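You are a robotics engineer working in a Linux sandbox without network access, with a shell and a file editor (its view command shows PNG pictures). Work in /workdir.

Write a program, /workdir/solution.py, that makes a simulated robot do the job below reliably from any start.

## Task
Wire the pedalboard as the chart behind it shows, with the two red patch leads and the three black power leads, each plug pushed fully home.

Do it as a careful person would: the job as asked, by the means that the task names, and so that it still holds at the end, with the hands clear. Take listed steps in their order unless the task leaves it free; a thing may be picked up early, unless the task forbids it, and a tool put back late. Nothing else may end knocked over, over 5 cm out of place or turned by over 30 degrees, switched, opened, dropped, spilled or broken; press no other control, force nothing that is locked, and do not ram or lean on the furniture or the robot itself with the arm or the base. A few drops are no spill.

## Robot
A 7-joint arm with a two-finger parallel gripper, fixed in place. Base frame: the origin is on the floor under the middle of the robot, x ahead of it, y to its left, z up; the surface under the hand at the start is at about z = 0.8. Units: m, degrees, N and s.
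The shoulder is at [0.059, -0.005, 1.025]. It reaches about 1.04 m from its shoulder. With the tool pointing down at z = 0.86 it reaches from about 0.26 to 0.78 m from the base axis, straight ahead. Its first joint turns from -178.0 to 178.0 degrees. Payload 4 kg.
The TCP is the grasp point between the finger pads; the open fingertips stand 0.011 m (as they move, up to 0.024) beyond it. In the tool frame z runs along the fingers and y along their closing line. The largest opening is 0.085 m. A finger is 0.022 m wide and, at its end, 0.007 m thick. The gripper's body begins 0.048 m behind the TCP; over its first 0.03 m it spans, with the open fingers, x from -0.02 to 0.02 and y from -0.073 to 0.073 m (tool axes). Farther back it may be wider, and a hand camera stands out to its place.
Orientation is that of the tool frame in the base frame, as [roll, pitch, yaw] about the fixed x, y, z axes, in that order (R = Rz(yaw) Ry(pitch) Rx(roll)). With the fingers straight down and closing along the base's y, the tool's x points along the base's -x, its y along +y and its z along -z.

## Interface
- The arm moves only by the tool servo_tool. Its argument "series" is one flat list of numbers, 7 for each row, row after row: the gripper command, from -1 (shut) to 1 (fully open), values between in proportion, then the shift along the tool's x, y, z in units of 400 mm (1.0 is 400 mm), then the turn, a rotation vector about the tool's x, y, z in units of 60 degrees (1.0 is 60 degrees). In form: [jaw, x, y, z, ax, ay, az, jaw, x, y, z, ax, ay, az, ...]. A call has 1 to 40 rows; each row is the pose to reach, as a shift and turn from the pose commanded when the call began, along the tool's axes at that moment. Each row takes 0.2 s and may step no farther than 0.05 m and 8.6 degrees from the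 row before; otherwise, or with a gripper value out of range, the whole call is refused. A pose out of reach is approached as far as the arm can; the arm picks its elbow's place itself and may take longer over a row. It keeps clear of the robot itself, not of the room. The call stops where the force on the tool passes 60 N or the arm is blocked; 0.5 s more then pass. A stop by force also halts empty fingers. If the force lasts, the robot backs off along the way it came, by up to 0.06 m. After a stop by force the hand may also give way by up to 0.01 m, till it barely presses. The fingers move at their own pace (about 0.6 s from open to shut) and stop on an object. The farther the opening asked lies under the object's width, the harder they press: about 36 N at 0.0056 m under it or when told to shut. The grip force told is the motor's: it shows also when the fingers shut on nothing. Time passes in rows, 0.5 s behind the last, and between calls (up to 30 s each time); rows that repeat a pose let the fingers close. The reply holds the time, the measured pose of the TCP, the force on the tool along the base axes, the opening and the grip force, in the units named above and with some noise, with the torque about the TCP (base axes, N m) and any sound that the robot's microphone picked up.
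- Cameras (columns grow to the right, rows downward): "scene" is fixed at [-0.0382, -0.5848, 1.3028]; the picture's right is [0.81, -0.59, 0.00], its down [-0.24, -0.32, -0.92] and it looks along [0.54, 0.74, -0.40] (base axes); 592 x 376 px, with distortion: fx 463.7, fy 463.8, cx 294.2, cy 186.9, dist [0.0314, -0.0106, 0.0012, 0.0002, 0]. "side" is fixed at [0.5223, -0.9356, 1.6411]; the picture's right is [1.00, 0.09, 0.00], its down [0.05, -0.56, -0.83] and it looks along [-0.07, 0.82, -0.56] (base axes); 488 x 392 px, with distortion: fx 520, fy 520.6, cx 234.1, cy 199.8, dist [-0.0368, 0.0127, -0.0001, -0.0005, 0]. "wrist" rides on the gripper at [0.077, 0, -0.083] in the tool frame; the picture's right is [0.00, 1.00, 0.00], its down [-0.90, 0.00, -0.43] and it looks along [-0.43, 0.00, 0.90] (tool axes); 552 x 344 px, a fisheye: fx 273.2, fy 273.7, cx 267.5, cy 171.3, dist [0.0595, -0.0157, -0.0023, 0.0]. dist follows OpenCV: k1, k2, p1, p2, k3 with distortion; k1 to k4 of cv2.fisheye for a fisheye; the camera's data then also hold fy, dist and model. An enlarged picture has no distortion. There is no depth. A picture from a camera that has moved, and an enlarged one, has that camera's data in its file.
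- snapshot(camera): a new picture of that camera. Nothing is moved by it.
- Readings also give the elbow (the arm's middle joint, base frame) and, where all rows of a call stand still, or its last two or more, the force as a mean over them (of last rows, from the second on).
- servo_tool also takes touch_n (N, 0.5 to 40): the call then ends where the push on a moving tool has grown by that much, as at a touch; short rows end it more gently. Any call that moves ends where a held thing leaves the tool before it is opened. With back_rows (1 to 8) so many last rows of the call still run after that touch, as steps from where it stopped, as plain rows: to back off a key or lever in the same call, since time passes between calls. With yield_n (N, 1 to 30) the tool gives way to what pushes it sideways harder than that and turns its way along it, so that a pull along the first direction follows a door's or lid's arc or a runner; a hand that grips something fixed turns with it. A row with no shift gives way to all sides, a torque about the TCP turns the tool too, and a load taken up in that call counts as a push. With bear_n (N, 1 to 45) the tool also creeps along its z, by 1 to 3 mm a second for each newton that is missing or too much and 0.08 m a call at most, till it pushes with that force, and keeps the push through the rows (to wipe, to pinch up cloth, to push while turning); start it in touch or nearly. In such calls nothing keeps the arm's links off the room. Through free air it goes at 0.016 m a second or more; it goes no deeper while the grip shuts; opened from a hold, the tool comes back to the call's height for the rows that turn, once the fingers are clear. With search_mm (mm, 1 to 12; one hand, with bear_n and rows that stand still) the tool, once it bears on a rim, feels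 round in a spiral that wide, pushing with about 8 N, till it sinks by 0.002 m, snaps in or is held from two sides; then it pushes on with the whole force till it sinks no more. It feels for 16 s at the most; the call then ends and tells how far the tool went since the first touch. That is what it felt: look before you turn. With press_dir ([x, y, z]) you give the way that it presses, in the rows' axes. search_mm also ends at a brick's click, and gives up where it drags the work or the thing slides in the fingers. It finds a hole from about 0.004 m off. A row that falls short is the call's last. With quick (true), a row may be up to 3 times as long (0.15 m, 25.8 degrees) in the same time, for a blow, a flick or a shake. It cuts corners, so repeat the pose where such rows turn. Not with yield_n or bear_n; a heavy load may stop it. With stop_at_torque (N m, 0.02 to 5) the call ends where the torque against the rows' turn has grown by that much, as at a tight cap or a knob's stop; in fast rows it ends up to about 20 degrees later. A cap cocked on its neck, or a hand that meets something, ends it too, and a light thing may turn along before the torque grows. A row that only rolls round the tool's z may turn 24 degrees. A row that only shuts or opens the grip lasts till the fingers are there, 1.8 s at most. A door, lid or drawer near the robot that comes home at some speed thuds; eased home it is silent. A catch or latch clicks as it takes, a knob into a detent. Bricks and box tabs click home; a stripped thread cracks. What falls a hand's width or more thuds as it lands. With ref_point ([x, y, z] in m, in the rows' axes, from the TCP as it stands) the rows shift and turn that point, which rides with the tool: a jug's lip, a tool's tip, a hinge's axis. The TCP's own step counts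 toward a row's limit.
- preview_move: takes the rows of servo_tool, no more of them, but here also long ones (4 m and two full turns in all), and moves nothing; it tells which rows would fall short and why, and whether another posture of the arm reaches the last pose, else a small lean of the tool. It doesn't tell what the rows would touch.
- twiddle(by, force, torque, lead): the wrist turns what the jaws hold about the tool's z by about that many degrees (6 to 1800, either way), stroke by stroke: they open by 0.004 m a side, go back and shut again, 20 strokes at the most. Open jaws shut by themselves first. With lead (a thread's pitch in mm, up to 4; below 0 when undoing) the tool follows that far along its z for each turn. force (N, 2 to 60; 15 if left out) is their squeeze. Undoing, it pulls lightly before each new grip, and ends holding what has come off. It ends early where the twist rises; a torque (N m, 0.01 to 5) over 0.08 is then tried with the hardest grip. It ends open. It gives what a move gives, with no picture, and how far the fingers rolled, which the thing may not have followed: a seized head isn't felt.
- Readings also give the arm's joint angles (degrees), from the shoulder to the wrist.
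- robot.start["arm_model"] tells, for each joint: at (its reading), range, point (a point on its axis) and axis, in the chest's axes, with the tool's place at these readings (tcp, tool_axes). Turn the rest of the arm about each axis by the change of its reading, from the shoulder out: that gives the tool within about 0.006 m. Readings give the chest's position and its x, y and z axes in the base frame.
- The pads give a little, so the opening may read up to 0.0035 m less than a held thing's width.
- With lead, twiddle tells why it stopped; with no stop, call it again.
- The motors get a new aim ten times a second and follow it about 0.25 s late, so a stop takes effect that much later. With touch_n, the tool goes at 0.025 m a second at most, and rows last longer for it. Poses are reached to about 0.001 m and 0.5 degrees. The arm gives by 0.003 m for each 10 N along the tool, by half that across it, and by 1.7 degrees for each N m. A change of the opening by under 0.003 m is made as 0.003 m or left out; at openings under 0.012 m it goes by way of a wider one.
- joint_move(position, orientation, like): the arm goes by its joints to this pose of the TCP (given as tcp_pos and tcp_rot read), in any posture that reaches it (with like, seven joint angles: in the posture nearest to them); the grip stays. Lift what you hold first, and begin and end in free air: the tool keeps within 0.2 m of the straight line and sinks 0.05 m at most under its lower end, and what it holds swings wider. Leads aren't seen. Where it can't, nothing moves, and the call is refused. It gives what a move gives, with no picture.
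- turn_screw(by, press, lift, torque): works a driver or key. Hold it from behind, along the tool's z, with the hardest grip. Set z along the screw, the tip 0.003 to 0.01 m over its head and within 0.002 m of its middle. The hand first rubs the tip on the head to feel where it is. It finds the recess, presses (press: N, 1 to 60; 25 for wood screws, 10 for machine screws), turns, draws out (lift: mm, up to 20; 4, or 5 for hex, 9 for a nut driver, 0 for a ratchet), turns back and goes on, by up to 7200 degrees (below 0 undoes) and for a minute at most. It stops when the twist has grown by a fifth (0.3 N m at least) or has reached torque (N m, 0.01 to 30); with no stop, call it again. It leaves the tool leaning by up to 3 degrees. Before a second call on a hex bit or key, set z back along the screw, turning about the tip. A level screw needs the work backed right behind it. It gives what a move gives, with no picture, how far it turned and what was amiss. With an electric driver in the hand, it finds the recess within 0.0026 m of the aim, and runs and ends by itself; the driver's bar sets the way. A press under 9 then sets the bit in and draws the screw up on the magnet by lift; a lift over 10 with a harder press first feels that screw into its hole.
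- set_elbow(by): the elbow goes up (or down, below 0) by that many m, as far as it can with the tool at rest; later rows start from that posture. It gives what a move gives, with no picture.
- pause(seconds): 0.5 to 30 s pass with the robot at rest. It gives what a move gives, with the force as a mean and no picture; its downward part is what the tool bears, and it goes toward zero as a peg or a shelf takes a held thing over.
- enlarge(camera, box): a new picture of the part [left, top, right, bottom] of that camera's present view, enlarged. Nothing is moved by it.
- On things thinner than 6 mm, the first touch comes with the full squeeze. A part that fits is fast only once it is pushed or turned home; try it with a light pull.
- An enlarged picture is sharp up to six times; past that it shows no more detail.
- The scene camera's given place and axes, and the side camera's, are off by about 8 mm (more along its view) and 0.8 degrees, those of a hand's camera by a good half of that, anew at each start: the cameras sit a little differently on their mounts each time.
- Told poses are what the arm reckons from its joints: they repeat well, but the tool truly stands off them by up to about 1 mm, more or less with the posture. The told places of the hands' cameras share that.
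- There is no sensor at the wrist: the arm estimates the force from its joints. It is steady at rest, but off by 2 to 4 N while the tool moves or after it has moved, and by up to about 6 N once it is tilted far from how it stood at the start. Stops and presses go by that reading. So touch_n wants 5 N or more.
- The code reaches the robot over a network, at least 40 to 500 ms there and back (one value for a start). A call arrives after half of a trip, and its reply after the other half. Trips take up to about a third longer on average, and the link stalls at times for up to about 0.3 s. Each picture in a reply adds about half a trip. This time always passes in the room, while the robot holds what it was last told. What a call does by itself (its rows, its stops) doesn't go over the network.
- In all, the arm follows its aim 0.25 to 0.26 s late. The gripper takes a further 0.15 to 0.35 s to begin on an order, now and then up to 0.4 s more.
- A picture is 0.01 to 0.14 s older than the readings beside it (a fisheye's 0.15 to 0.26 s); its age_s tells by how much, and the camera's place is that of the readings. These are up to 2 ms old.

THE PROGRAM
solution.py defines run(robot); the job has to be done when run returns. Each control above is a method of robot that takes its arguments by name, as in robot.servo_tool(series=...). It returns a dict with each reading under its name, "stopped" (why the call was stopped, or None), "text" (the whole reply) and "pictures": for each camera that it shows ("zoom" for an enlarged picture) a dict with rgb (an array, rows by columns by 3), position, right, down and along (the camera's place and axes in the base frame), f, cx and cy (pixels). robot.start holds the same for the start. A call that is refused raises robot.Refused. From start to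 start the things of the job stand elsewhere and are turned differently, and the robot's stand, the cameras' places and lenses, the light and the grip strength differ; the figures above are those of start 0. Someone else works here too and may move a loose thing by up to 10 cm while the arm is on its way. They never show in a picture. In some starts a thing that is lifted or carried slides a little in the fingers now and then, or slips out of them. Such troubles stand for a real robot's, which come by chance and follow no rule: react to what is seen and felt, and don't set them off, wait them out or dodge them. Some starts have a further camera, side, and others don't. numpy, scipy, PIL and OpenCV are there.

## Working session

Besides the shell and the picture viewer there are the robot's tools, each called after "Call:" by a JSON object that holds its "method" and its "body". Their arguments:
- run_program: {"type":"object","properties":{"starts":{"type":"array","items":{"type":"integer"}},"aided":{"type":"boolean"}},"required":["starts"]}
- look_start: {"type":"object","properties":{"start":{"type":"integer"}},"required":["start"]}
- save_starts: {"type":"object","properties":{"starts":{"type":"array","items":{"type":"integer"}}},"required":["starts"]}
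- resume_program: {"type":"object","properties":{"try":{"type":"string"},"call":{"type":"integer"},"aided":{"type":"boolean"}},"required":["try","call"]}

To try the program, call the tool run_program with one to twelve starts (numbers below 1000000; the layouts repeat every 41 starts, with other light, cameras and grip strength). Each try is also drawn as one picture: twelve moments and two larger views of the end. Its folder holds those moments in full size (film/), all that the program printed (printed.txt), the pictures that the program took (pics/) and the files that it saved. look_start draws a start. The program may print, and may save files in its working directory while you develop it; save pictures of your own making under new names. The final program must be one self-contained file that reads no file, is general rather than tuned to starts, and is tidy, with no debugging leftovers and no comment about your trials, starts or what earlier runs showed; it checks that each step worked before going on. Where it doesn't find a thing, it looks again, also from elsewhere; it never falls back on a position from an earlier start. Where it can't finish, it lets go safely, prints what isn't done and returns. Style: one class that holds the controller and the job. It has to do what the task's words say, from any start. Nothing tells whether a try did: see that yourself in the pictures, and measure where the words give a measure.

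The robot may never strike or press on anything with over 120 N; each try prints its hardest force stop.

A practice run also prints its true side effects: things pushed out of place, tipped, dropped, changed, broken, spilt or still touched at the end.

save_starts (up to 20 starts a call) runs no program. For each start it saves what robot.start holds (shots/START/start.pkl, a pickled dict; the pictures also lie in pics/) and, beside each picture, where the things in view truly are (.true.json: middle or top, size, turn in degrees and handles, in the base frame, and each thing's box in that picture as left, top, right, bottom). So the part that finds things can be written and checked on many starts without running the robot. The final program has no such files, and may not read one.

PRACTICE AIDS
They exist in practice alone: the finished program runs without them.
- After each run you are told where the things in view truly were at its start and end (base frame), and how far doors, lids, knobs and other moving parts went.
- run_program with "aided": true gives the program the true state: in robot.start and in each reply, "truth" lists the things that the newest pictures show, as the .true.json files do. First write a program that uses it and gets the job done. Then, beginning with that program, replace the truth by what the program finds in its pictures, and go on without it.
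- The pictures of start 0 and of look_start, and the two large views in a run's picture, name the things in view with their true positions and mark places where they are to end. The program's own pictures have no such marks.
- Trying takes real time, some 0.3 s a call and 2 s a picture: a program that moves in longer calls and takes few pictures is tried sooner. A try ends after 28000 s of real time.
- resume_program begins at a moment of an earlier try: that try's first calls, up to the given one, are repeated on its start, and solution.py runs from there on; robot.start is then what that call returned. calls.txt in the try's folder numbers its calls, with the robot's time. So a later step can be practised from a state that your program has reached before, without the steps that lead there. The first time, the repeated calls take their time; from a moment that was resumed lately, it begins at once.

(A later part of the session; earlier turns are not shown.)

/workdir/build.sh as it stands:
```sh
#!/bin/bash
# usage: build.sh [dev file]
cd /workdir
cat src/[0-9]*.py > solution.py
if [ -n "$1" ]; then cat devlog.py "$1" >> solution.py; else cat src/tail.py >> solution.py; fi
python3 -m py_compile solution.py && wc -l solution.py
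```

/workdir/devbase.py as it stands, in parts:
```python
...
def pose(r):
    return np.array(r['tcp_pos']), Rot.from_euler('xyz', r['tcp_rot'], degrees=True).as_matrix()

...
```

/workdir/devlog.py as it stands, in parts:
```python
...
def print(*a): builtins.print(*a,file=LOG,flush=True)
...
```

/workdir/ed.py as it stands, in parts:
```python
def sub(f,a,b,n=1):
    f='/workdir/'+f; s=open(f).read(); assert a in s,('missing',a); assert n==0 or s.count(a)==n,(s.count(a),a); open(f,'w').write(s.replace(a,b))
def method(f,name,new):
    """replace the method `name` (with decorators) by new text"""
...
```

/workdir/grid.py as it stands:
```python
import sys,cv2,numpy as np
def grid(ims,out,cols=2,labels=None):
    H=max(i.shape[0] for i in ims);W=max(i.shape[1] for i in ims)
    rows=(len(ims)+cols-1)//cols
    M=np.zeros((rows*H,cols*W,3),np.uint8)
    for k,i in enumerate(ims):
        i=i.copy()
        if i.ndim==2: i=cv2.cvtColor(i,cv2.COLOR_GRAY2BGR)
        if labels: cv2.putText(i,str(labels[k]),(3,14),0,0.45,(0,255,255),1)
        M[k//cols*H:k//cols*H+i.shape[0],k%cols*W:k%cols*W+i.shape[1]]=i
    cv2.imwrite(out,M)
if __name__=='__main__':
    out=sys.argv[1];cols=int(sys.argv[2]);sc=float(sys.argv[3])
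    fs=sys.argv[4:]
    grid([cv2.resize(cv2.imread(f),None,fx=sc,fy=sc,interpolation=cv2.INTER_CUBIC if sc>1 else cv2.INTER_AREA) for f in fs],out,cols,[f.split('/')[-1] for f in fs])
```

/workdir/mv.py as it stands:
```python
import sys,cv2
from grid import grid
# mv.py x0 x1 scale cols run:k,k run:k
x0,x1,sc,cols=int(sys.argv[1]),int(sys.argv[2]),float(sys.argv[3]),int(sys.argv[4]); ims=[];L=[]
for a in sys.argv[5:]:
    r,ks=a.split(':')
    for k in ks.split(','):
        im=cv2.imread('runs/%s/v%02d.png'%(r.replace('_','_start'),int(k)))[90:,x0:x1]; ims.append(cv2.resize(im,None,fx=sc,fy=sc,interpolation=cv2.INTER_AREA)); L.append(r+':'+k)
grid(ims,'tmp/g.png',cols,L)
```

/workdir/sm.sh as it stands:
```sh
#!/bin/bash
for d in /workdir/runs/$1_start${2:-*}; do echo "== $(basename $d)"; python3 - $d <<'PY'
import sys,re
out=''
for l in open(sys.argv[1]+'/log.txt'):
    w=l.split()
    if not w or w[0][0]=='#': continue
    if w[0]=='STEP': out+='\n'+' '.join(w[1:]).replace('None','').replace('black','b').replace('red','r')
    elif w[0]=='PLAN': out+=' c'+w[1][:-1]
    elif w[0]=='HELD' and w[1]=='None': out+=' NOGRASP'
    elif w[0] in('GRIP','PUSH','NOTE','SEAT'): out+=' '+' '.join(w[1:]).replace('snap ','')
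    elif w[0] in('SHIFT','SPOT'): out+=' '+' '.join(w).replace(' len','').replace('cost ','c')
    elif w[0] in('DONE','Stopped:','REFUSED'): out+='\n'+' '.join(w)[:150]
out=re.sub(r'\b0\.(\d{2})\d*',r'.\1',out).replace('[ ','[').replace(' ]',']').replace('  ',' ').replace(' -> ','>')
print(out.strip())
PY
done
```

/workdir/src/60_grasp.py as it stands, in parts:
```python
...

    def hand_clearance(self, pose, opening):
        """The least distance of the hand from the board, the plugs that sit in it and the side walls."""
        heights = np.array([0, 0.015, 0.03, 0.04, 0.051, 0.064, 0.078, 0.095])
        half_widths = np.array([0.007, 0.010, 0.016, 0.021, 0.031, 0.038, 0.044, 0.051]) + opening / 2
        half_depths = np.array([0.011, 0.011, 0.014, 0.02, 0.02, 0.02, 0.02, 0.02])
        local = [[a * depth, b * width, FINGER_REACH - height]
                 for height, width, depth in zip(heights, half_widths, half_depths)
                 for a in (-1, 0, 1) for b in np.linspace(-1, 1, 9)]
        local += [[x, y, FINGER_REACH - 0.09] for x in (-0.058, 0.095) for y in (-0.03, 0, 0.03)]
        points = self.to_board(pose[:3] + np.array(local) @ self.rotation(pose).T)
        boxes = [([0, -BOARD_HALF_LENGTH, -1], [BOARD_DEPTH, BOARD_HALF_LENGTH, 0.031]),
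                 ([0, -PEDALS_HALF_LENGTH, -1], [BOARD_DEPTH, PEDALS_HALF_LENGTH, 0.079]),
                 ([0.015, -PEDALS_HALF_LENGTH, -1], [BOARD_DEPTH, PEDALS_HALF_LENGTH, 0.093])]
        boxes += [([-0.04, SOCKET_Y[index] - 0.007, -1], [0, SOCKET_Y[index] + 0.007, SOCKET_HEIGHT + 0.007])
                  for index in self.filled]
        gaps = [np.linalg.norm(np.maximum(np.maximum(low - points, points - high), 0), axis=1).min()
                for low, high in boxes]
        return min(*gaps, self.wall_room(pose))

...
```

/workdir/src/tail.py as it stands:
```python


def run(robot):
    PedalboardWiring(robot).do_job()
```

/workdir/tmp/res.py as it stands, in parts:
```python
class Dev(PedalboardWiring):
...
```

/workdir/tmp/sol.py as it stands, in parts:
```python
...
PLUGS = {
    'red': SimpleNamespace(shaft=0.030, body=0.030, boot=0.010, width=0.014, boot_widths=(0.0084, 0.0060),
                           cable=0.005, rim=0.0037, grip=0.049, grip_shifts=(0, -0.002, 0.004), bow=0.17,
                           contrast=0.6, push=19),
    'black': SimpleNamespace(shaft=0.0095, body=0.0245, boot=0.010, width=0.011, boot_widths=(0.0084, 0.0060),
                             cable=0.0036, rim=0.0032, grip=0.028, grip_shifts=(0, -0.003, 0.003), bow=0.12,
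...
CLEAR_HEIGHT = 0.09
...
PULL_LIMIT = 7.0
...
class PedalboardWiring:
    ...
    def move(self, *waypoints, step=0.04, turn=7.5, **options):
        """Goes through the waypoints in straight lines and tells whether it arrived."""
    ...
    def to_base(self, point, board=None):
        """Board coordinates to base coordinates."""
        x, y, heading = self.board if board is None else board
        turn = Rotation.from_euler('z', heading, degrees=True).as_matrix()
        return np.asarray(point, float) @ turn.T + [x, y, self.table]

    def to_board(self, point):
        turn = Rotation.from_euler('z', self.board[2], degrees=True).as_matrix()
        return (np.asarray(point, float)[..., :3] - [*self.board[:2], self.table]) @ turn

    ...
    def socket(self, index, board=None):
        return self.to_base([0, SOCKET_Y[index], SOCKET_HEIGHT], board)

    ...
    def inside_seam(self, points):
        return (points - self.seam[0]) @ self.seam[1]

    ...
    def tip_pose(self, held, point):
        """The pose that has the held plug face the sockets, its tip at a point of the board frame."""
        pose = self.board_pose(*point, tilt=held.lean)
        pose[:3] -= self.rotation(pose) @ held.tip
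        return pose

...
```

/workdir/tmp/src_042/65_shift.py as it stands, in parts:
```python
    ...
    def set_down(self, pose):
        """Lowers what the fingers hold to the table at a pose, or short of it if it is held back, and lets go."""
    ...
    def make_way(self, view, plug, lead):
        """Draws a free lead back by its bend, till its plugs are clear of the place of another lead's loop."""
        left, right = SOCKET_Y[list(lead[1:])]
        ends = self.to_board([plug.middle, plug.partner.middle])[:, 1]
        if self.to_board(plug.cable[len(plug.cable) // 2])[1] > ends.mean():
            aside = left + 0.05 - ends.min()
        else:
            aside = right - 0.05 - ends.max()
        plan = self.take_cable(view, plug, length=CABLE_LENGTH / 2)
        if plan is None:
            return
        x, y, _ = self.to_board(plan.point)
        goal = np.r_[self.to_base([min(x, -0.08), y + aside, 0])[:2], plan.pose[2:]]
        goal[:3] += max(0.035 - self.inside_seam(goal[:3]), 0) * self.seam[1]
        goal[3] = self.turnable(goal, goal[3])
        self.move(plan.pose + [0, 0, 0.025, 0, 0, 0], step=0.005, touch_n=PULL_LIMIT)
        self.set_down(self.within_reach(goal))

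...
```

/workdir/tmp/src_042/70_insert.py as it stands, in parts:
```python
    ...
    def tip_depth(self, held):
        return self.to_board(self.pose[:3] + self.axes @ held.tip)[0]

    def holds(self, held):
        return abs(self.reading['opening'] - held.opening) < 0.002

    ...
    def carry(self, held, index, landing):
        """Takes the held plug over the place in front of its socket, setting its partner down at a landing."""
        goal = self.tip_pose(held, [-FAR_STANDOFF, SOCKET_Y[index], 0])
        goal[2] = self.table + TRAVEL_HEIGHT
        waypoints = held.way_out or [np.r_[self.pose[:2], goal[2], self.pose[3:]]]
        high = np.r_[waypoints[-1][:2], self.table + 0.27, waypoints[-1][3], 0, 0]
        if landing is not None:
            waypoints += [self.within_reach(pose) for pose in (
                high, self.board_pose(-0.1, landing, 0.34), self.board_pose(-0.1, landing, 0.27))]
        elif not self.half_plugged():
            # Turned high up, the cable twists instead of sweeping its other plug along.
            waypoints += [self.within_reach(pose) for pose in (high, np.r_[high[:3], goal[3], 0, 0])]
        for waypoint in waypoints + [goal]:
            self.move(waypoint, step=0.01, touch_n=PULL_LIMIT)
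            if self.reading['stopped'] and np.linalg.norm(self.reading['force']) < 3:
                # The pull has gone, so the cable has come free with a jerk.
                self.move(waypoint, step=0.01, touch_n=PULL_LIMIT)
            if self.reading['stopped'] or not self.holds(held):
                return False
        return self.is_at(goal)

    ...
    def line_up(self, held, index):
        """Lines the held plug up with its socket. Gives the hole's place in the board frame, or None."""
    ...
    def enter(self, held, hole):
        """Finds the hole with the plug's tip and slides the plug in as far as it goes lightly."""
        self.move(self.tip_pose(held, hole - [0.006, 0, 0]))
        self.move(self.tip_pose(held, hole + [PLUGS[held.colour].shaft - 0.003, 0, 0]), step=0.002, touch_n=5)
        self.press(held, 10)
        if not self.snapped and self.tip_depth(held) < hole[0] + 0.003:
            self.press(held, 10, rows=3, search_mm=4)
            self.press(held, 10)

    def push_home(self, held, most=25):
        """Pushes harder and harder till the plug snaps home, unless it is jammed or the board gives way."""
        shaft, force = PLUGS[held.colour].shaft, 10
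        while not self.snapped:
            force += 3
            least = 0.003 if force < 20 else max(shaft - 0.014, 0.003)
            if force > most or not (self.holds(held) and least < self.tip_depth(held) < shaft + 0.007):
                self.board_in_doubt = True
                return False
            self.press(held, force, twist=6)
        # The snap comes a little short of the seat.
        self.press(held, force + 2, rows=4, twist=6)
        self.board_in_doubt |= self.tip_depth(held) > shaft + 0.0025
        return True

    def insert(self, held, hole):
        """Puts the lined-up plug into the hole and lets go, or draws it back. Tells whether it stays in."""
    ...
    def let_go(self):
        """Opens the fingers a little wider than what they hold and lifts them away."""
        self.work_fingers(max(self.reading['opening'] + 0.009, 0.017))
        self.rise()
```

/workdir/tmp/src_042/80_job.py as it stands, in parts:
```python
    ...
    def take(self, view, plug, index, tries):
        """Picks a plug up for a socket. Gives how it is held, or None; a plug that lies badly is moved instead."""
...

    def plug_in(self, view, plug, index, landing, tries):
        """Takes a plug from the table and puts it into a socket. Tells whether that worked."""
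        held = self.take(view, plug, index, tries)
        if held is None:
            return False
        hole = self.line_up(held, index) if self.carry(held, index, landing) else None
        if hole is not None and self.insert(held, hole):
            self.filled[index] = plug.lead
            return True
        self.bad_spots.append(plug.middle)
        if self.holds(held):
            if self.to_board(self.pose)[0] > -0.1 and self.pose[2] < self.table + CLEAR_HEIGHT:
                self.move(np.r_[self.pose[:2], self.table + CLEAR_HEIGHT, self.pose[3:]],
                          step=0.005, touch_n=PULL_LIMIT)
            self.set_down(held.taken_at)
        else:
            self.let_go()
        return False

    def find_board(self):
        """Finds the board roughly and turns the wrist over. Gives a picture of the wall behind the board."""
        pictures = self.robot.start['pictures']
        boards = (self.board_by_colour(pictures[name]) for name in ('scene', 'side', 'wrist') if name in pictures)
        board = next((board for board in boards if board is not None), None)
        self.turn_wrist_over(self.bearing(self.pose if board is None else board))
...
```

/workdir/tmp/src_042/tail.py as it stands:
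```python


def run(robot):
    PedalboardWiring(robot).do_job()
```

View /workdir/tmp/g.png

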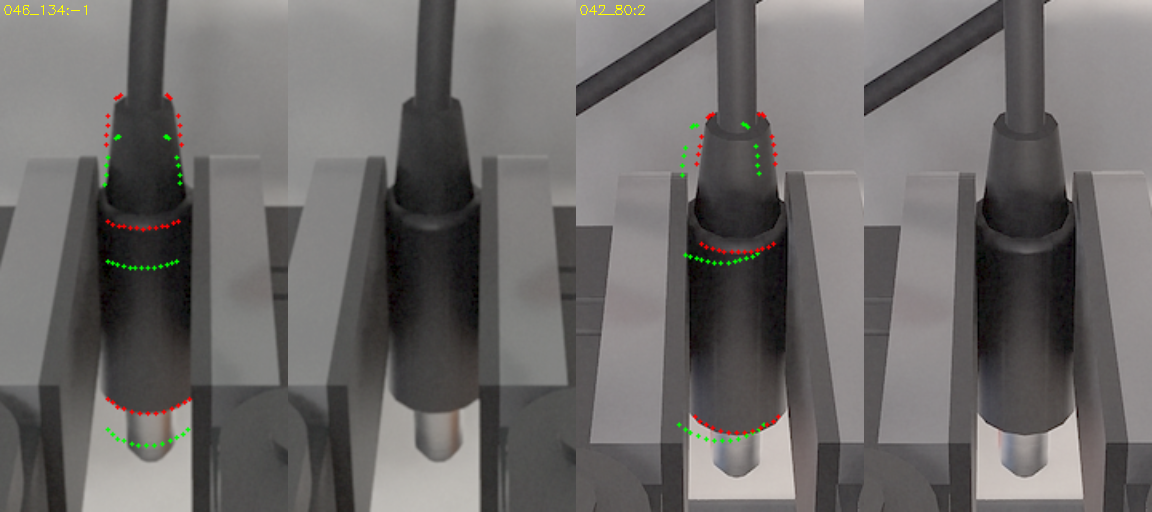

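```bash
cd /workdir && cat > t_dep.py <<'E'
import re,glob,numpy as np
R={'red':[],'black':[]}
for d in sorted(glob.glob('runs/03[258]_start*')+glob.glob('runs/04[26]_start*')):
    txt=open(d+'/log.txt').read()
    for m in re.finditer(r'^STEP (\d+) (red|black) .*?(?=^PLUGS|\Z)',txt,re.S|re.M):
        h=re.search(r'^HOLE \[\s*(\S+)',m[0],re.M)
        if not h: continue
        rest=m[0][h.end():]
        rest=rest.split('RESEAT')[0]
        P=re.findall(r"\{'bear_n': (\d+), 'press_dir': \[[^]]*\], 'ref_point': \[([^,]*), [^,]*, ([^]]*)\]([^}]*)\} b=\[\s*(\S+).*?rot=\[([^,]*), ([^,]*)(.*)",rest)
        if not P: continue
        seq=[]
        for f,rx,rz,o,bx,r0,r1,tail in P:
            if f=='2': break
            t=np.radians(float(r1)); seq.append((int(f),round(1000*(float(bx)-float(rx)*np.cos(t)+abs(float(rz)*np.sin(t))*(abs(float(r1))>4)),1),'S'*('search' in o)+'!'*('snap' in tail)))
        R[m[2]].append((seq[0][1]-float(h[1]),d[5:].replace('start',''),m[1],float(h[1]),seq,'FAIL' in rest))
for c in R:
    a=sorted(R[c]); print(c,len(a),np.percentile([x[0] for x in a],[0,2,5,10,25,50,75,90,100]).round(1))
    for x in a[:12]: print('  %.1f'%x[0],*x[1:])
    print('  snapforce',np.unique([next((f for f,d,s in x[4] if '!' in s),0) for x in a],return_counts=True))
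E
python3 t_dep.py
```

```text
red 165 [14.3 16.2 17.4 18.6 19.4 20.  20.6 21.1 24.9]
  14.3 038_42 2 -0.2 [(10, np.float64(14.1), ''), (13, np.float64(18.1), ''), (16, np.float64(24.1), ''), (19, np.float64(29.1), '!'), (21, np.float64(32.1), '')] False
  14.6 042_74 5 -0.6 [(10, np.float64(14.0), ''), (13, np.float64(19.9), ''), (16, np.float64(30.0), '!'), (18, np.float64(30.4), '')] False
  16.0 038_60 2 -0.2 [(10, np.float64(15.8), ''), (13, np.float64(21.5), ''), (16, np.float64(29.7), '!'), (18, np.float64(30.5), '')] False
  16.2 046_140 8 -0.5 [(10, np.float64(15.7), ''), (13, np.float64(19.7), ''), (16, np.float64(22.6), ''), (19, np.float64(27.4), ''), (22, np.float64(31.4), '!'), (24, np.float64(31.6), '')] False
  16.3 032_56 5 0.2 [(10, np.float64(16.5), ''), (13, np.float64(21.6), ''), (16, np.float64(26.0), ''), (19, np.float64(33.2), '!'), (21, np.float64(34.6), '')] False
  16.3 046_140 1 -0.7 [(10, np.float64(15.6), ''), (13, np.float64(22.7), ''), (16, np.float64(31.2), '!'), (18, np.float64(31.6), '')] False
  16.4 042_72 6 -0.5 [(10, np.float64(15.9), ''), (13, np.float64(23.8), ''), (16, np.float64(30.6), '!'), (18, np.float64(30.8), '')] False
  17.3 042_80 5 -0.3 [(10, np.float64(17.0), ''), (13, np.float64(21.7), ''), (16, np.float64(29.9), '!'), (18, np.float64(30.3), '')] False
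  17.4 038_67 6 -0.4 [(10, np.float64(17.0), ''), (13, np.float64(19.5), ''), (16, np.float64(23.7), ''), (19, np.float64(30.2), '!'), (21, np.float64(30.5), '')] False
  17.5 032_56 6 -0.0 [(10, np.float64(17.5), ''), (13, np.float64(20.7), ''), (16, np.float64(26.0), ''), (19, np.float64(30.6), '!'), (21, np.float64(30.7), '')] False
  17.7 032_41 7 -0.3 [(10, np.float64(17.4), ''), (13, np.float64(20.8), ''), (16, np.float64(27.7), ''), (19, np.float64(30.5), '!'), (21, np.float64(31.5), '')] False
  18.1 038_62 3 -0.5 [(10, np.float64(17.6), ''), (13, np.float64(21.4), ''), (16, np.float64(28.9), '!'), (18, np.float64(30.1), '')] False
  snapforce (array([13, 16, 19, 22]), array([  4, 128,  32,   1]))
black 247 [ 1.8  3.8  4.2  4.6  5.2  5.8  6.5  8.6 11.3]
  1.8 046_132 18 -0.2 [(10, np.float64(1.6), ''), (13, np.float64(3.7), ''), (16, np.float64(6.4), '!'), (18, np.float64(7.1), '')] False
  2.8 046_148 14 -0.1 [(10, np.float64(2.7), ''), (10, np.float64(4.4), 'S'), (10, np.float64(4.6), ''), (13, np.float64(7.6), '!'), (15, np.float64(10.1), '')] False
  3.7 042_80 31 0.2 [(10, np.float64(3.9), ''), (13, np.float64(6.1), ''), (16, np.float64(9.4), '!'), (18, np.float64(10.6), '')] False
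  3.7 046_133 11 -0.0 [(10, np.float64(3.7), ''), (13, np.float64(6.2), ''), (16, np.float64(9.5), '!'), (18, np.float64(10.1), '')] False
  3.8 038_48 7 0.2 [(10, np.float64(4.0), ''), (13, np.float64(8.0), '!'), (15, np.float64(8.8), '')] False
  3.8 038_65 11 0.1 [(10, np.float64(3.9), ''), (10, np.float64(6.9), 'S'), (10, np.float64(6.9), ''), (13, np.float64(8.7), ''), (16, np.float64(11.2), '!'), (18, np.float64(11.9), '')] False
  4.0 042_80 7 -0.8 [(10, np.float64(3.2), '')] True
  4.1 032_55 8 -0.3 [(10, np.float64(3.8), ''), (10, np.float64(6.8), 'S'), (10, np.float64(6.9), ''), (13, np.float64(8.0), ''), (16, np.float64(9.3), ''), (19, np.float64(11.4), '!'), (21, np.float64(11.4), '')] False
  4.1 035_75 12 -0.5 [(10, np.float64(3.6), ''), (10, np.float64(7.1), 'S'), (10, np.float64(7.0), ''), (13, np.float64(9.7), '!'), (15, np.float64(9.8), '')] False
  4.1 046_140 13 -0.3 [(10, np.float64(3.8), ''), (13, np.float64(8.1), '!'), (15, np.float64(9.4), '')] False
  4.2 038_65 9 -0.3 [(10, np.float64(3.9), ''), (13, np.float64(6.2), ''), (16, np.float64(10.2), '!'), (18, np.float64(10.4), '')] False
  4.2 042_80 15 -0.2 [(10, np.float64(4.0), ''), (13, np.float64(6.0), ''), (16, np.float64(9.7), '!'), (18, np.float64(9.9), '')] False
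  snapforce (array([ 0, 10, 13, 16, 19]), array([  3,  23, 152,  66,   3]))
```

```bash
cd /workdir && cat runs/0[234]*_start*/log.txt | grep -o "stopped in row [0-9]*: [^;{]*" | sed -E 's/row [0-9]+//' | sort | uniq -c; grep -h "carryfail" runs/0[34]*_start*/log.txt | awk '{print $3,$4}' | sed -E 's/(0\.[0-9]{3})[0-9]/\1/' | sort | uniq -c; grep -H "^GRIP g" runs/03[258]*/log.txt runs/04[26]*/log.txt | sed -E 's/runs.//; s/.log.txt:GRIP//' | tr '\n' ' ' | cut -c1-1500; grep -l thud runs/0[34]*/log.txt | tr '\n' ' '
```

```text
      5 stopped in : it sank and bears again, or is held from two sides
    766 stopped in : the force on the tool changed by as much as was asked
      2 stopped in : the held thing left the tool
      1 0.0 True
      8 0.010 True
      1 0.010 stopped
     10 0.013 True
      1 0.014 True
032_start45 g(0.7,-1.6,3) 032_start53 g(1.4,-1.8,3) 032_start53 g(-7.8,-2.8,3) 032_start56 g(-2.1,-3.1,6) 035_start63 g(3.8,0.0,0) 035_start63 g(2.3,-1.6,4) 035_start63 g(0.5,-3.8,4) 035_start75 g(3.1,0.3,-0) 035_start75 g(3.0,-0.4,1) 035_start75 g(3.4,0.0,0) 035_start75 g(3.0,-0.8,2) 035_start79 g(0.9,-2.5,5) 035_start79 g(3.3,-0.3,1) 038_start48 g(-1.0,-3.7,4) 038_start48 g(1.2,1.8,-4) 038_start48 g(-1.4,-2.6,3) 038_start60 g(0.4,-2.2,3) 038_start67 g(3.4,-1.0,2) 042_start71 g(1.9,-3.4,4) 042_start71 g(1.2,-1.4,3) 042_start74 g(0.3,5.1,-11) 042_start77 g(1.3,-4.1,5) 046_start131 g(2.5,-1.2,3) 046_start132 g(1.7,-1.8,3) 046_start134 g(4.0,0.0,1) 046_start139 g(-0.0,-3.0,4) 046_start139 g(0.3,-5.1,12) 046_start146 g(1.2,-2.2,3) 046_start148 g(1.2,-1.7,3) 
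runs/032_start59/log.txt runs/038_start65/log.txt runs/038_start67/log.txt runs/042_start80/log.txt runs/046_start134/log.txt 
```

```bash
cd /workdir && grep -h '^STEP' runs/046_start132/log.txt | sed -n '3,7p'; python3 mv.py 200 800 0.62 3 046_132:3,4,5,6,7,9,17,19,20,22,26,30
```

```text
STEP 3 WAY [-0.174  0.108]
STEP 4 red [-0.094  0.2  ] -95 -> 3 0.2857
STEP 5 red [-0.151  0.264] 76 -> 2 None
STEP 6 black [-0.128  0.309] -81 -> 1 None
STEP 7 black [-0.021  0.178] 9 -> 6 None
```

View /workdir/tmp/g.png

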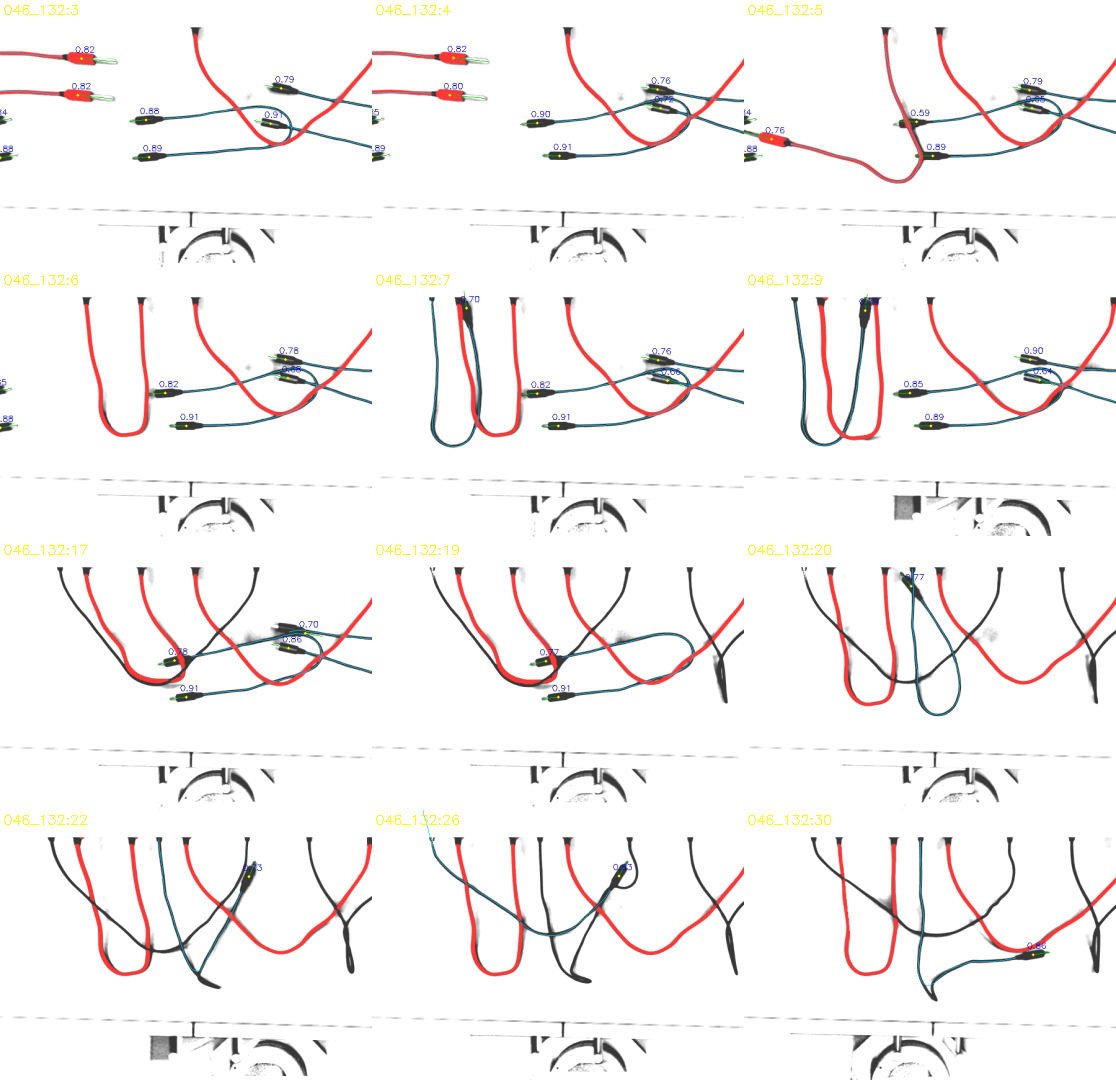

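```bash
cd /workdir && cat > t_part3.py <<'E'
import re,glob,sys,numpy as np,ast
R=[]
for run in sys.argv[1:]:
  for d in sorted(glob.glob('runs/%s_start*'%run)):
    txt=open(d+'/log.txt').read()
    S=[(m[0],int(m[1]),m[2],float(m[3]),float(m[4]),int(m[5]),int(m[6])) for m in re.finditer(r'^STEP (\d+) (red|black) \[\s*(\S+)\s+(\S+?)\s*\] (\S+) -> (\d+).*?(?=^PLUGS|\Z)',txt,re.S|re.M)]
    filled=set(); mate={1:6,6:1,4:7,7:4,8:10,10:8,2:3,3:2,5:9,9:5}
    for i,s in enumerate(S):
        ok='PUSH >' in s[0].split('RESEAT')[0]
        if ok and s[2]=='black' and mate[s[6]] not in filled and i+1<len(S):
            n=0
            for t in S[i+1:]:
                if 'PUSH >' in t[0].split('RESEAT')[0]: break
                n+=1
            t=S[i+1]; R.append((s[6],'DRAW' in s[0],n,t[3],t[4],t[5],d[5:].replace('start','')+':%d'%s[1],s[3],s[4],s[5]))
        if ok: filled.add(s[6])
for idx in (1,6,4,7,8,10):
    for dr in (False,True):
        a=[r for r in R if r[0]==idx and r[1]==dr]
        if a: print(idx,'DRAW' if dr else '    ',len(a),'extra',sorted(r[2] for r in a),'rail',[r[6] for r in a if r[3]>-0.045],'edge',[r[6] for r in a if r[3]<-0.225])
E
python3 t_part3.py 035 038 042 046; cat tmp/x5.py
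```

```text
1      7 extra [0, 1, 1, 1, 2, 5, 9] rail ['042_80:8', '046_132:6'] edge ['046_126:11']
1 DRAW 1 extra [2] rail [] edge ['035_75:12']
6      22 extra [0, 0, 0, 0, 0, 0, 0, 0, 0, 0, 0, 0, 0, 0, 0, 1, 1, 2, 2, 2, 2, 4] rail [] edge []
6 DRAW 2 extra [0, 1] rail [] edge []
4      12 extra [0, 0, 0, 0, 0, 1, 1, 1, 2, 2, 3, 10] rail ['046_132:19', '046_139:5'] edge []
4 DRAW 4 extra [1, 2, 2, 4] rail ['042_71:8', '042_74:10', '046_131:12'] edge []
7      15 extra [0, 0, 0, 0, 0, 0, 0, 0, 0, 0, 0, 0, 0, 0, 0] rail [] edge []
7 DRAW 3 extra [1, 1, 2] rail [] edge ['035_63:11', '035_79:3']
8      16 extra [0, 0, 0, 0, 0, 0, 0, 0, 1, 1, 1, 2, 2, 2, 2, 9] rail ['046_125:12'] edge []
8 DRAW 3 extra [0, 1, 7] rail ['042_78:13'] edge []
10      15 extra [0, 0, 0, 0, 0, 0, 0, 0, 0, 0, 0, 0, 0, 2, 4] rail [] edge []
def where(s):
    r=s.robot.snapshot(camera='scene'); T=[t for t in truth_plugs(s.robot,s) if t[0]=='power']
    things=s.robot.truth; things=things['things'] if isinstance(things,dict) else things
    out=[]
    for x in things:
        if x['name']=='power plug':
            c=s.to_board(np.array(x['centre']))
            if min(np.linalg.norm(c[:2]-o) for o in s.others)>0.012 and np.linalg.norm(c[:2]-s.to_board(s.pose)[:2])>0.02: out.append((c.round(3).tolist(),x['tilt']))
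    return out
def carry(s,held,index,landing):
    s.others=[s.to_board(p.middle)[:2] for p in s.remembered if p.colour=='black' and abs(s.to_board(p.middle)[1])>0.14]
    s.move(np.r_[s.pose[:2],s.table+0.27,s.pose[3:]],step=0.01,touch_n=7)
    for H,X,H2 in ((0.34,-0.1,0.27),(0.38,-0.07,0.30),(0.38,-0.07,0.34)):
      for index,d in ((4,-0.16),(7,0.14),(4,-0.2),(7,0.18)):
        y=SOCKET_Y[index]+d
        goal=s.tip_pose(held,[-FAR_STANDOFF,SOCKET_Y[index],0]); goal[2]=s.table+TRAVEL_HEIGHT
        W=[s.within_reach(p) for p in (np.r_[s.pose[:2],s.table+0.27,s.pose[3],0,0],s.board_pose(X,y,H),s.board_pose(X,y,H2))]
        ok=[s.move(w,step=0.01,touch_n=7) for w in W+[goal]]
        s.approach(held,np.array([-FAR_STANDOFF,SOCKET_Y[index],SOCKET_HEIGHT])); s.approach(held,np.array([-0.004,SOCKET_Y[index],SOCKET_HEIGHT]))
        print('NOTE L',H,X,H2,index,'y %.3f'%y,'x %.3f'%s.to_board(W[1])[0],all(ok),where(s))
        s.move(goal)
    raise SystemExit
Dev.carry=carry
```

```bash
cd /workdir && grep -H "left the tool" runs/0[234]*_start*/log.txt | sed -E 's/q=\[[^]]*\]//' | cut -c1-200; grep -H -B1 thud runs/038_start6[57]/log.txt runs/042_start80/log.txt | sed -E 's/q=\[[^]]*\]//; s/runs.//; s/.log.txt//' | cut -c1-170
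```

```text
runs/025_start10/log.txt:  #95 t754.7 servo3 {'bear_n': 10, 'press_dir': [-0.9788673291695054, -0.0003648889735697646, -0.20449601155180627], 'ref_point': [-0.02204160915093914, 0.0, 0.017078606952802
runs/032_start59/log.txt:  #192 t472.4 servo16 {'touch_n': 9.0} b=[-0.1431  0.0575  0.1579] rot=[179.9, 0.2, -33.9] F=[-0.7, 1.0, -2.7] op=0.0  stopped in row 4: the held thing left the tool; the comm
038_start65-  #344 t779.3 servo2  b=[-0.1798  0.1184  0.0291] rot=[178.7, -0.1, 146.8] F=[1.5, 1.6, 3.1] op=0.0176   {'mean force': [1.62, 1.4, 3.27]}
038_start65:  #345 t784.4 servo22 {'touch_n': 7.0} b=[-0.1805  0.119   0.1298] rot=[178.8, -0.1, 146.9] F=[-0.5, -1.0, 0.6] op=0.0168   {'heard': 'thud'}
--
038_start67-  #59 t141.7 servo8 {'touch_n': 7.0} b=[-0.0629 -0.0122  0.1996] rot=[-179.8, 0.0, -79.4] F=[-0.6, -0.2, -1.8] op=0.0136   
038_start67:  #60 t145.5 servo9 {'touch_n': 7.0} b=[-0.0627 -0.0121  0.2699] rot=[-179.8, 0.0, -79.4] F=[-1.6, -1.6, -3.0] op=0.0136   {'heard': 'thud'}
--
042_start80-  #762 t1709.3 servo23 {'touch_n': 7.0} b=[-0.1897 -0.2697  0.1294] rot=[-179.7, -0.1, -142.2] F=[-0.5, -1.0, -1.7] op=0.0173   
042_start80:  #763 t1712.6 servo13  b=[-0.1208  0.      0.3098] rot=[-180.0, 4.1, -136.5] F=[-0.8, -1.0, -1.1] op=0.0852   {'mean force': [-0.84, -0.67, -0.71], 'heard': 
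```

```bash
cd /workdir && python3 - <<'E'
from ed import *
sub('src/70_insert.py',"self.tip_depth(held) < hole[0] + 0.003:","self.tip_depth(held) < 0.0025:")
sub('src/70_insert.py',"least = 0.003 if force < 20 else max(shaft - 0.014, 0.003)","least = 0.0015 if force < 20 else max(shaft - 0.014, 0.003)")
sub('src/70_insert.py',"""        high = np.r_[waypoints[-1][:2], self.table + 0.27, waypoints[-1][3], 0, 0]
""","""        high = self.within_table(np.r_[waypoints[-1][:2], self.table + 0.27, waypoints[-1][3], 0, 0], 0.08)
""")
sub('src/60_grasp.py',"""    def hand_clearance(self""",'''    def within_table(self, pose, margin):
        """The pose, drawn in to a margin from the table's front edge."""
        return pose + np.r_[max(margin - self.inside_seam(pose[:3]), 0) * self.seam[1], 0, 0, 0]

    def hand_clearance(self''')
sub('src/65_shift.py',"""        goal = np.r_[self.to_base([min(x, -0.08), y + aside, 0])[:2], plan.pose[2:]]
        goal[:3] += max(0.035 - self.inside_seam(goal[:3]), 0) * self.seam[1]
""","""        goal = self.within_table(np.r_[self.to_base([min(x, -0.08), y + aside, 0])[:2], plan.pose[2:]], 0.035)
""")
method('src/80_job.py','plug_in','''
    def plug_in(self, view, plug, index, landing, tries):
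        """Takes a plug from the table and puts it into a socket. Tells whether that worked."""
        held = self.take(view, plug, index, tries)
        if held is None:
            return False
        if self.carry(held, index, landing):
            for _ in range(3):
                hole = self.line_up(held, index) if self.holds(held) else None
                if hole is None:
                    break
                if self.insert(held, hole):
                    self.filled[index] = plug.lead
                    return True
        self.bad_spots.append(plug.middle)
        if self.holds(held):
            if self.to_board(self.pose)[0] > -0.1 and self.pose[2] < self.table + CLEAR_HEIGHT:
                self.move(np.r_[self.pose[:2], self.table + CLEAR_HEIGHT, self.pose[3:]],
                          step=0.005, touch_n=PULL_LIMIT)
            self.set_down(self.within_table(held.taken_at, 0.07))
        else:
            self.let_go()
        return False
''')
E
./build.sh d5.py; ./sm2.sh 046 | cut -c1-150 | awk '/^==/{p=($2!~/13[24]/)} p' | grep -v "c[0-9.]* SPOT [^A-Za-z]* SHIFT [.0-9]* back [.0-9]*\( G\)\?$" | grep -v "DRAW[ne]* ok\( G\)\?$"
```

```text
1894 solution.py
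== 046_start125
1 WAY [-.13 .09] SHIFT .16 back .02
13 b [-.02 -.08] 28>10 nomeasure
14 b [-.02 -.08] 28>10 nomeasure SPOT [-.08 -.22] -39 SHIFT .10 back .14
DONE 10 453
== 046_start126
12 b [-.37 .20] 179>6 HAUL SHIFT .13 back .02 held
DONE 10 448
== 046_start129
9 b [-.04 .10] 49>7 c12.3 nose SPOT [-.08 -.06] -41 SHIFT .05 back .08 G
DONE 10 433
== 046_start131
9 b [-.10 -.12] -73>10 nomeasure
10 b [-.11 -.12] 142>10 nomeasure SPOT [-.10 -.26] -53 SHIFT .09 back .14
14 b [-.06 -.01] -23>7 c1.0 DRAWn carryfail .01 True [-0.1 0. .11] held
15 b [-.05 -.01] -26>7 c1.6 nose DRAWn carryfail .01 True [-.09 0. .03] 6:1.0 RESEAT 6 FAIL d8.8 located [0.1 0.1 0.]
DONE 10 542
== 046_start133
1 WAY [-.15 .13] SHIFT .17 back .02
DONE 10 376
== 046_start136
5 r [-.04 .10] -100>2 -.01 c0.4 nose SPOT [-.14 .13] -100 SHIFT .17 back .04 G
7 r [-.16 .04] -52>3 c0.0 nose SPOT [-.18 -.07] -85 SHIFT .01 back .05
DONE 10 429
== 046_start139
4 r [-.04 .13] -109>2 -.01 c0.4 NOGRASP SPOT [-.13 .17] -100 SHIFT .18 back .02 G
6 b [-.02 .08] 31>7 c11.2 nose SPOT [-.08 -.08] -45 SHIFT .04 back .02 G
7 b [-.12 .00] 93>7 c1.1 search ok G
8 r [-.03 .25] -68>3 .28 c0.4 ok located [0.6 1.5 -0.3]
9 r [-.08 .22] 49>2 c0.0 ok moved [2.9 2.2 -0.7] located [-1.1 0.8 -0.1]
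11 b [-.06 -.16] 160>10 nomeasure
14 b [-.15 .28] -127>6 SPOT [-.18 .25] -100 SHIFT .01 back .02
DONE 10 500
== 046_start140
8 r [-.17 .27] 87>2 c0.7 F22 d30.4 >30.6
DONE 10 425
== 046_start146
4 r [-.13 .27] 55>2 c1.2 SPOT [-.08 .31] 54 SHIFT .04 back .09 nopinch
5 r [-.13 .27] 72>2 c2.8 SPOT [-.08 .31] 54 SHIFT .02 back .02 nopinch
11 b [-.06 .01] -16>7 c1.9 nose SPOT [-.08 -.06] -41 SHIFT .02 back .06
DONE 10 450
== 046_start148
4 r [-.15 .24] 63>2 c0.9 nose SPOT [-0.1 .27] 52 SHIFT .06 back .06 G
10 b [-.18 .22] 94>1 nomeasure G
11 b [-.14 .15] -62>1 c2.0 nose SPOT [-.18 .07] -62 SHIFT .09 back .11
12 b [-.16 .17] 70>1 c3.3 nose SPOT [-.12 .24] 70 SHIFT .04 back .09
14 b [-.13 .21] 71>1 c0.2 search ok
DONE 10 459
```

```bash
cd /workdir && cat > tmp/x7.py <<'E'
_ph=Dev.push_home; N=[0]
def ph(s,held,*a):
    N[0]+=1
    if N[0]<=4: print('NOTE forced fail'); return False
    return _ph(s,held,*a)
Dev.push_home=ph
_in=Dev.enter
def en(s,held,hole):
    if N[0]<4: s.move(s.tip_pose(held,hole-[0.003,0,0])); return
    _in(s,held,hole)
Dev.enter=en
E
python3 mkres.py 046_134 10 tmp/x7.py
```

```text
1915 solution.py
call 311
```

Call:
{"method": "resume_program", "body": {"try": "046_start134", "call": 311}}

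```text
start 134: the program ran to its end; ended at 1157 s after 168 calls; force stops 0; side effects: none; picture: runs/047_start134/film.png
truly, at the start (base frame, m): red patch lead middle [0.202, 0.563, 0.803]; patch plug middle [0.288, 0.48, 0.807], turned 157.0 degrees; patch plug middle [0.314, 0.521, 0.807], turned -133.0 degrees; red patch lead middle [0.587, 0.213, 0.803]; patch plug middle [0.482, 0.27, 0.807], turned -147.0 degrees; patch plug middle [0.513, 0.307, 0.807], turned -154.0 degrees; black power lead middle [0.109, 0.54, 0.802]; power plug middle [0.176, 0.45, 0.805], turned -141.0 degrees; power plug middle [0.207, 0.487, 0.805], turned 77.0 degrees; black power lead middle [0.406, 0.262, 0.802]; power plug middle [0.329, 0.325, 0.805], turned -156.0 degrees; power plug middle [0.37, 0.351, 0.805], turned 44.0 degrees; black power lead middle [0.535, 0.139, 0.802]; power plug middle [0.434, 0.186, 0.805], turned 55.0 degrees; power plug middle [0.464, 0.225, 0.806], turned 148.0 degrees
truly, at the end (base frame, m): red patch lead middle [0.3, 0.429, 0.829]; patch plug middle [0.382, 0.5, 0.849], turned -76.0 degrees; patch plug middle [0.338, 0.544, 0.849], turned 138.0 degrees; red patch lead middle [0.431, 0.311, 0.828]; patch plug middle [0.427, 0.456, 0.849], turned -22.0 degrees; patch plug middle [0.578, 0.307, 0.849], turned 133.0 degrees; black power lead middle [0.339, 0.438, 0.842]; power plug middle [0.472, 0.401, 0.849], turned -46.0 degrees; power plug middle [0.311, 0.561, 0.849], turned -44.0 degrees; black power lead middle [0.39, 0.353, 0.824]; power plug middle [0.4, 0.473, 0.849], turned -37.0 degrees; power plug middle [0.497, 0.377, 0.849], turned -36.0 degrees; black power lead middle [0.486, 0.24, 0.826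]; power plug middle [0.523, 0.352, 0.849], turned -39.0 degrees; power plug middle [0.595, 0.28, 0.849], turned -25.0 degrees; pedalboard middle [0.504, 0.472, 0.845], turned -45.0 degrees
truly, parts that move: left low cupboard door turns from 0 (shut) to 108 (open) degrees: 0 at the start, 0 to 0 on the way, 0 at the end
```

```bash
cd /workdir && ./sm.sh 047; python3 mv.py 100 700 0.7 3 047_134:1,2,3
```

```text
== 047_start134
1 b [-.23 .17] -85>6 c0.2 g(3.1,-0.3,1) forced fail forced fail forced fail
2 b [-.16 .17] -67>1 c1.0 SPOT [-.11 .23] -67 SHIFT .04 back .10
3 b [-.21 .27] 154>1 c0.0 DRAW g(3.5,-0.2,0) forced fail F13 d8.5 >9.1
4 b [-.06 .23] 100>6 c0.0 DRAW g(3.1,-2.5,6) F13 d8.5 >8.6
DONE 10 168
```

View /workdir/tmp/g.png

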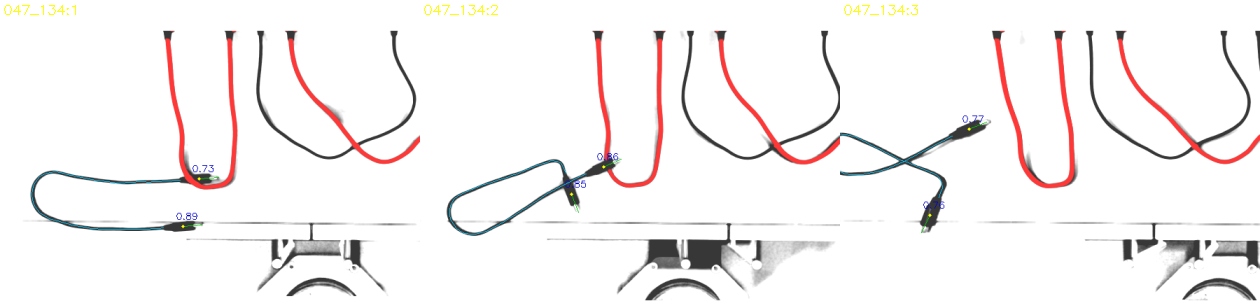

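```bash
cd /workdir && ./build.sh d5.py
```

```text
1894 solution.py
```

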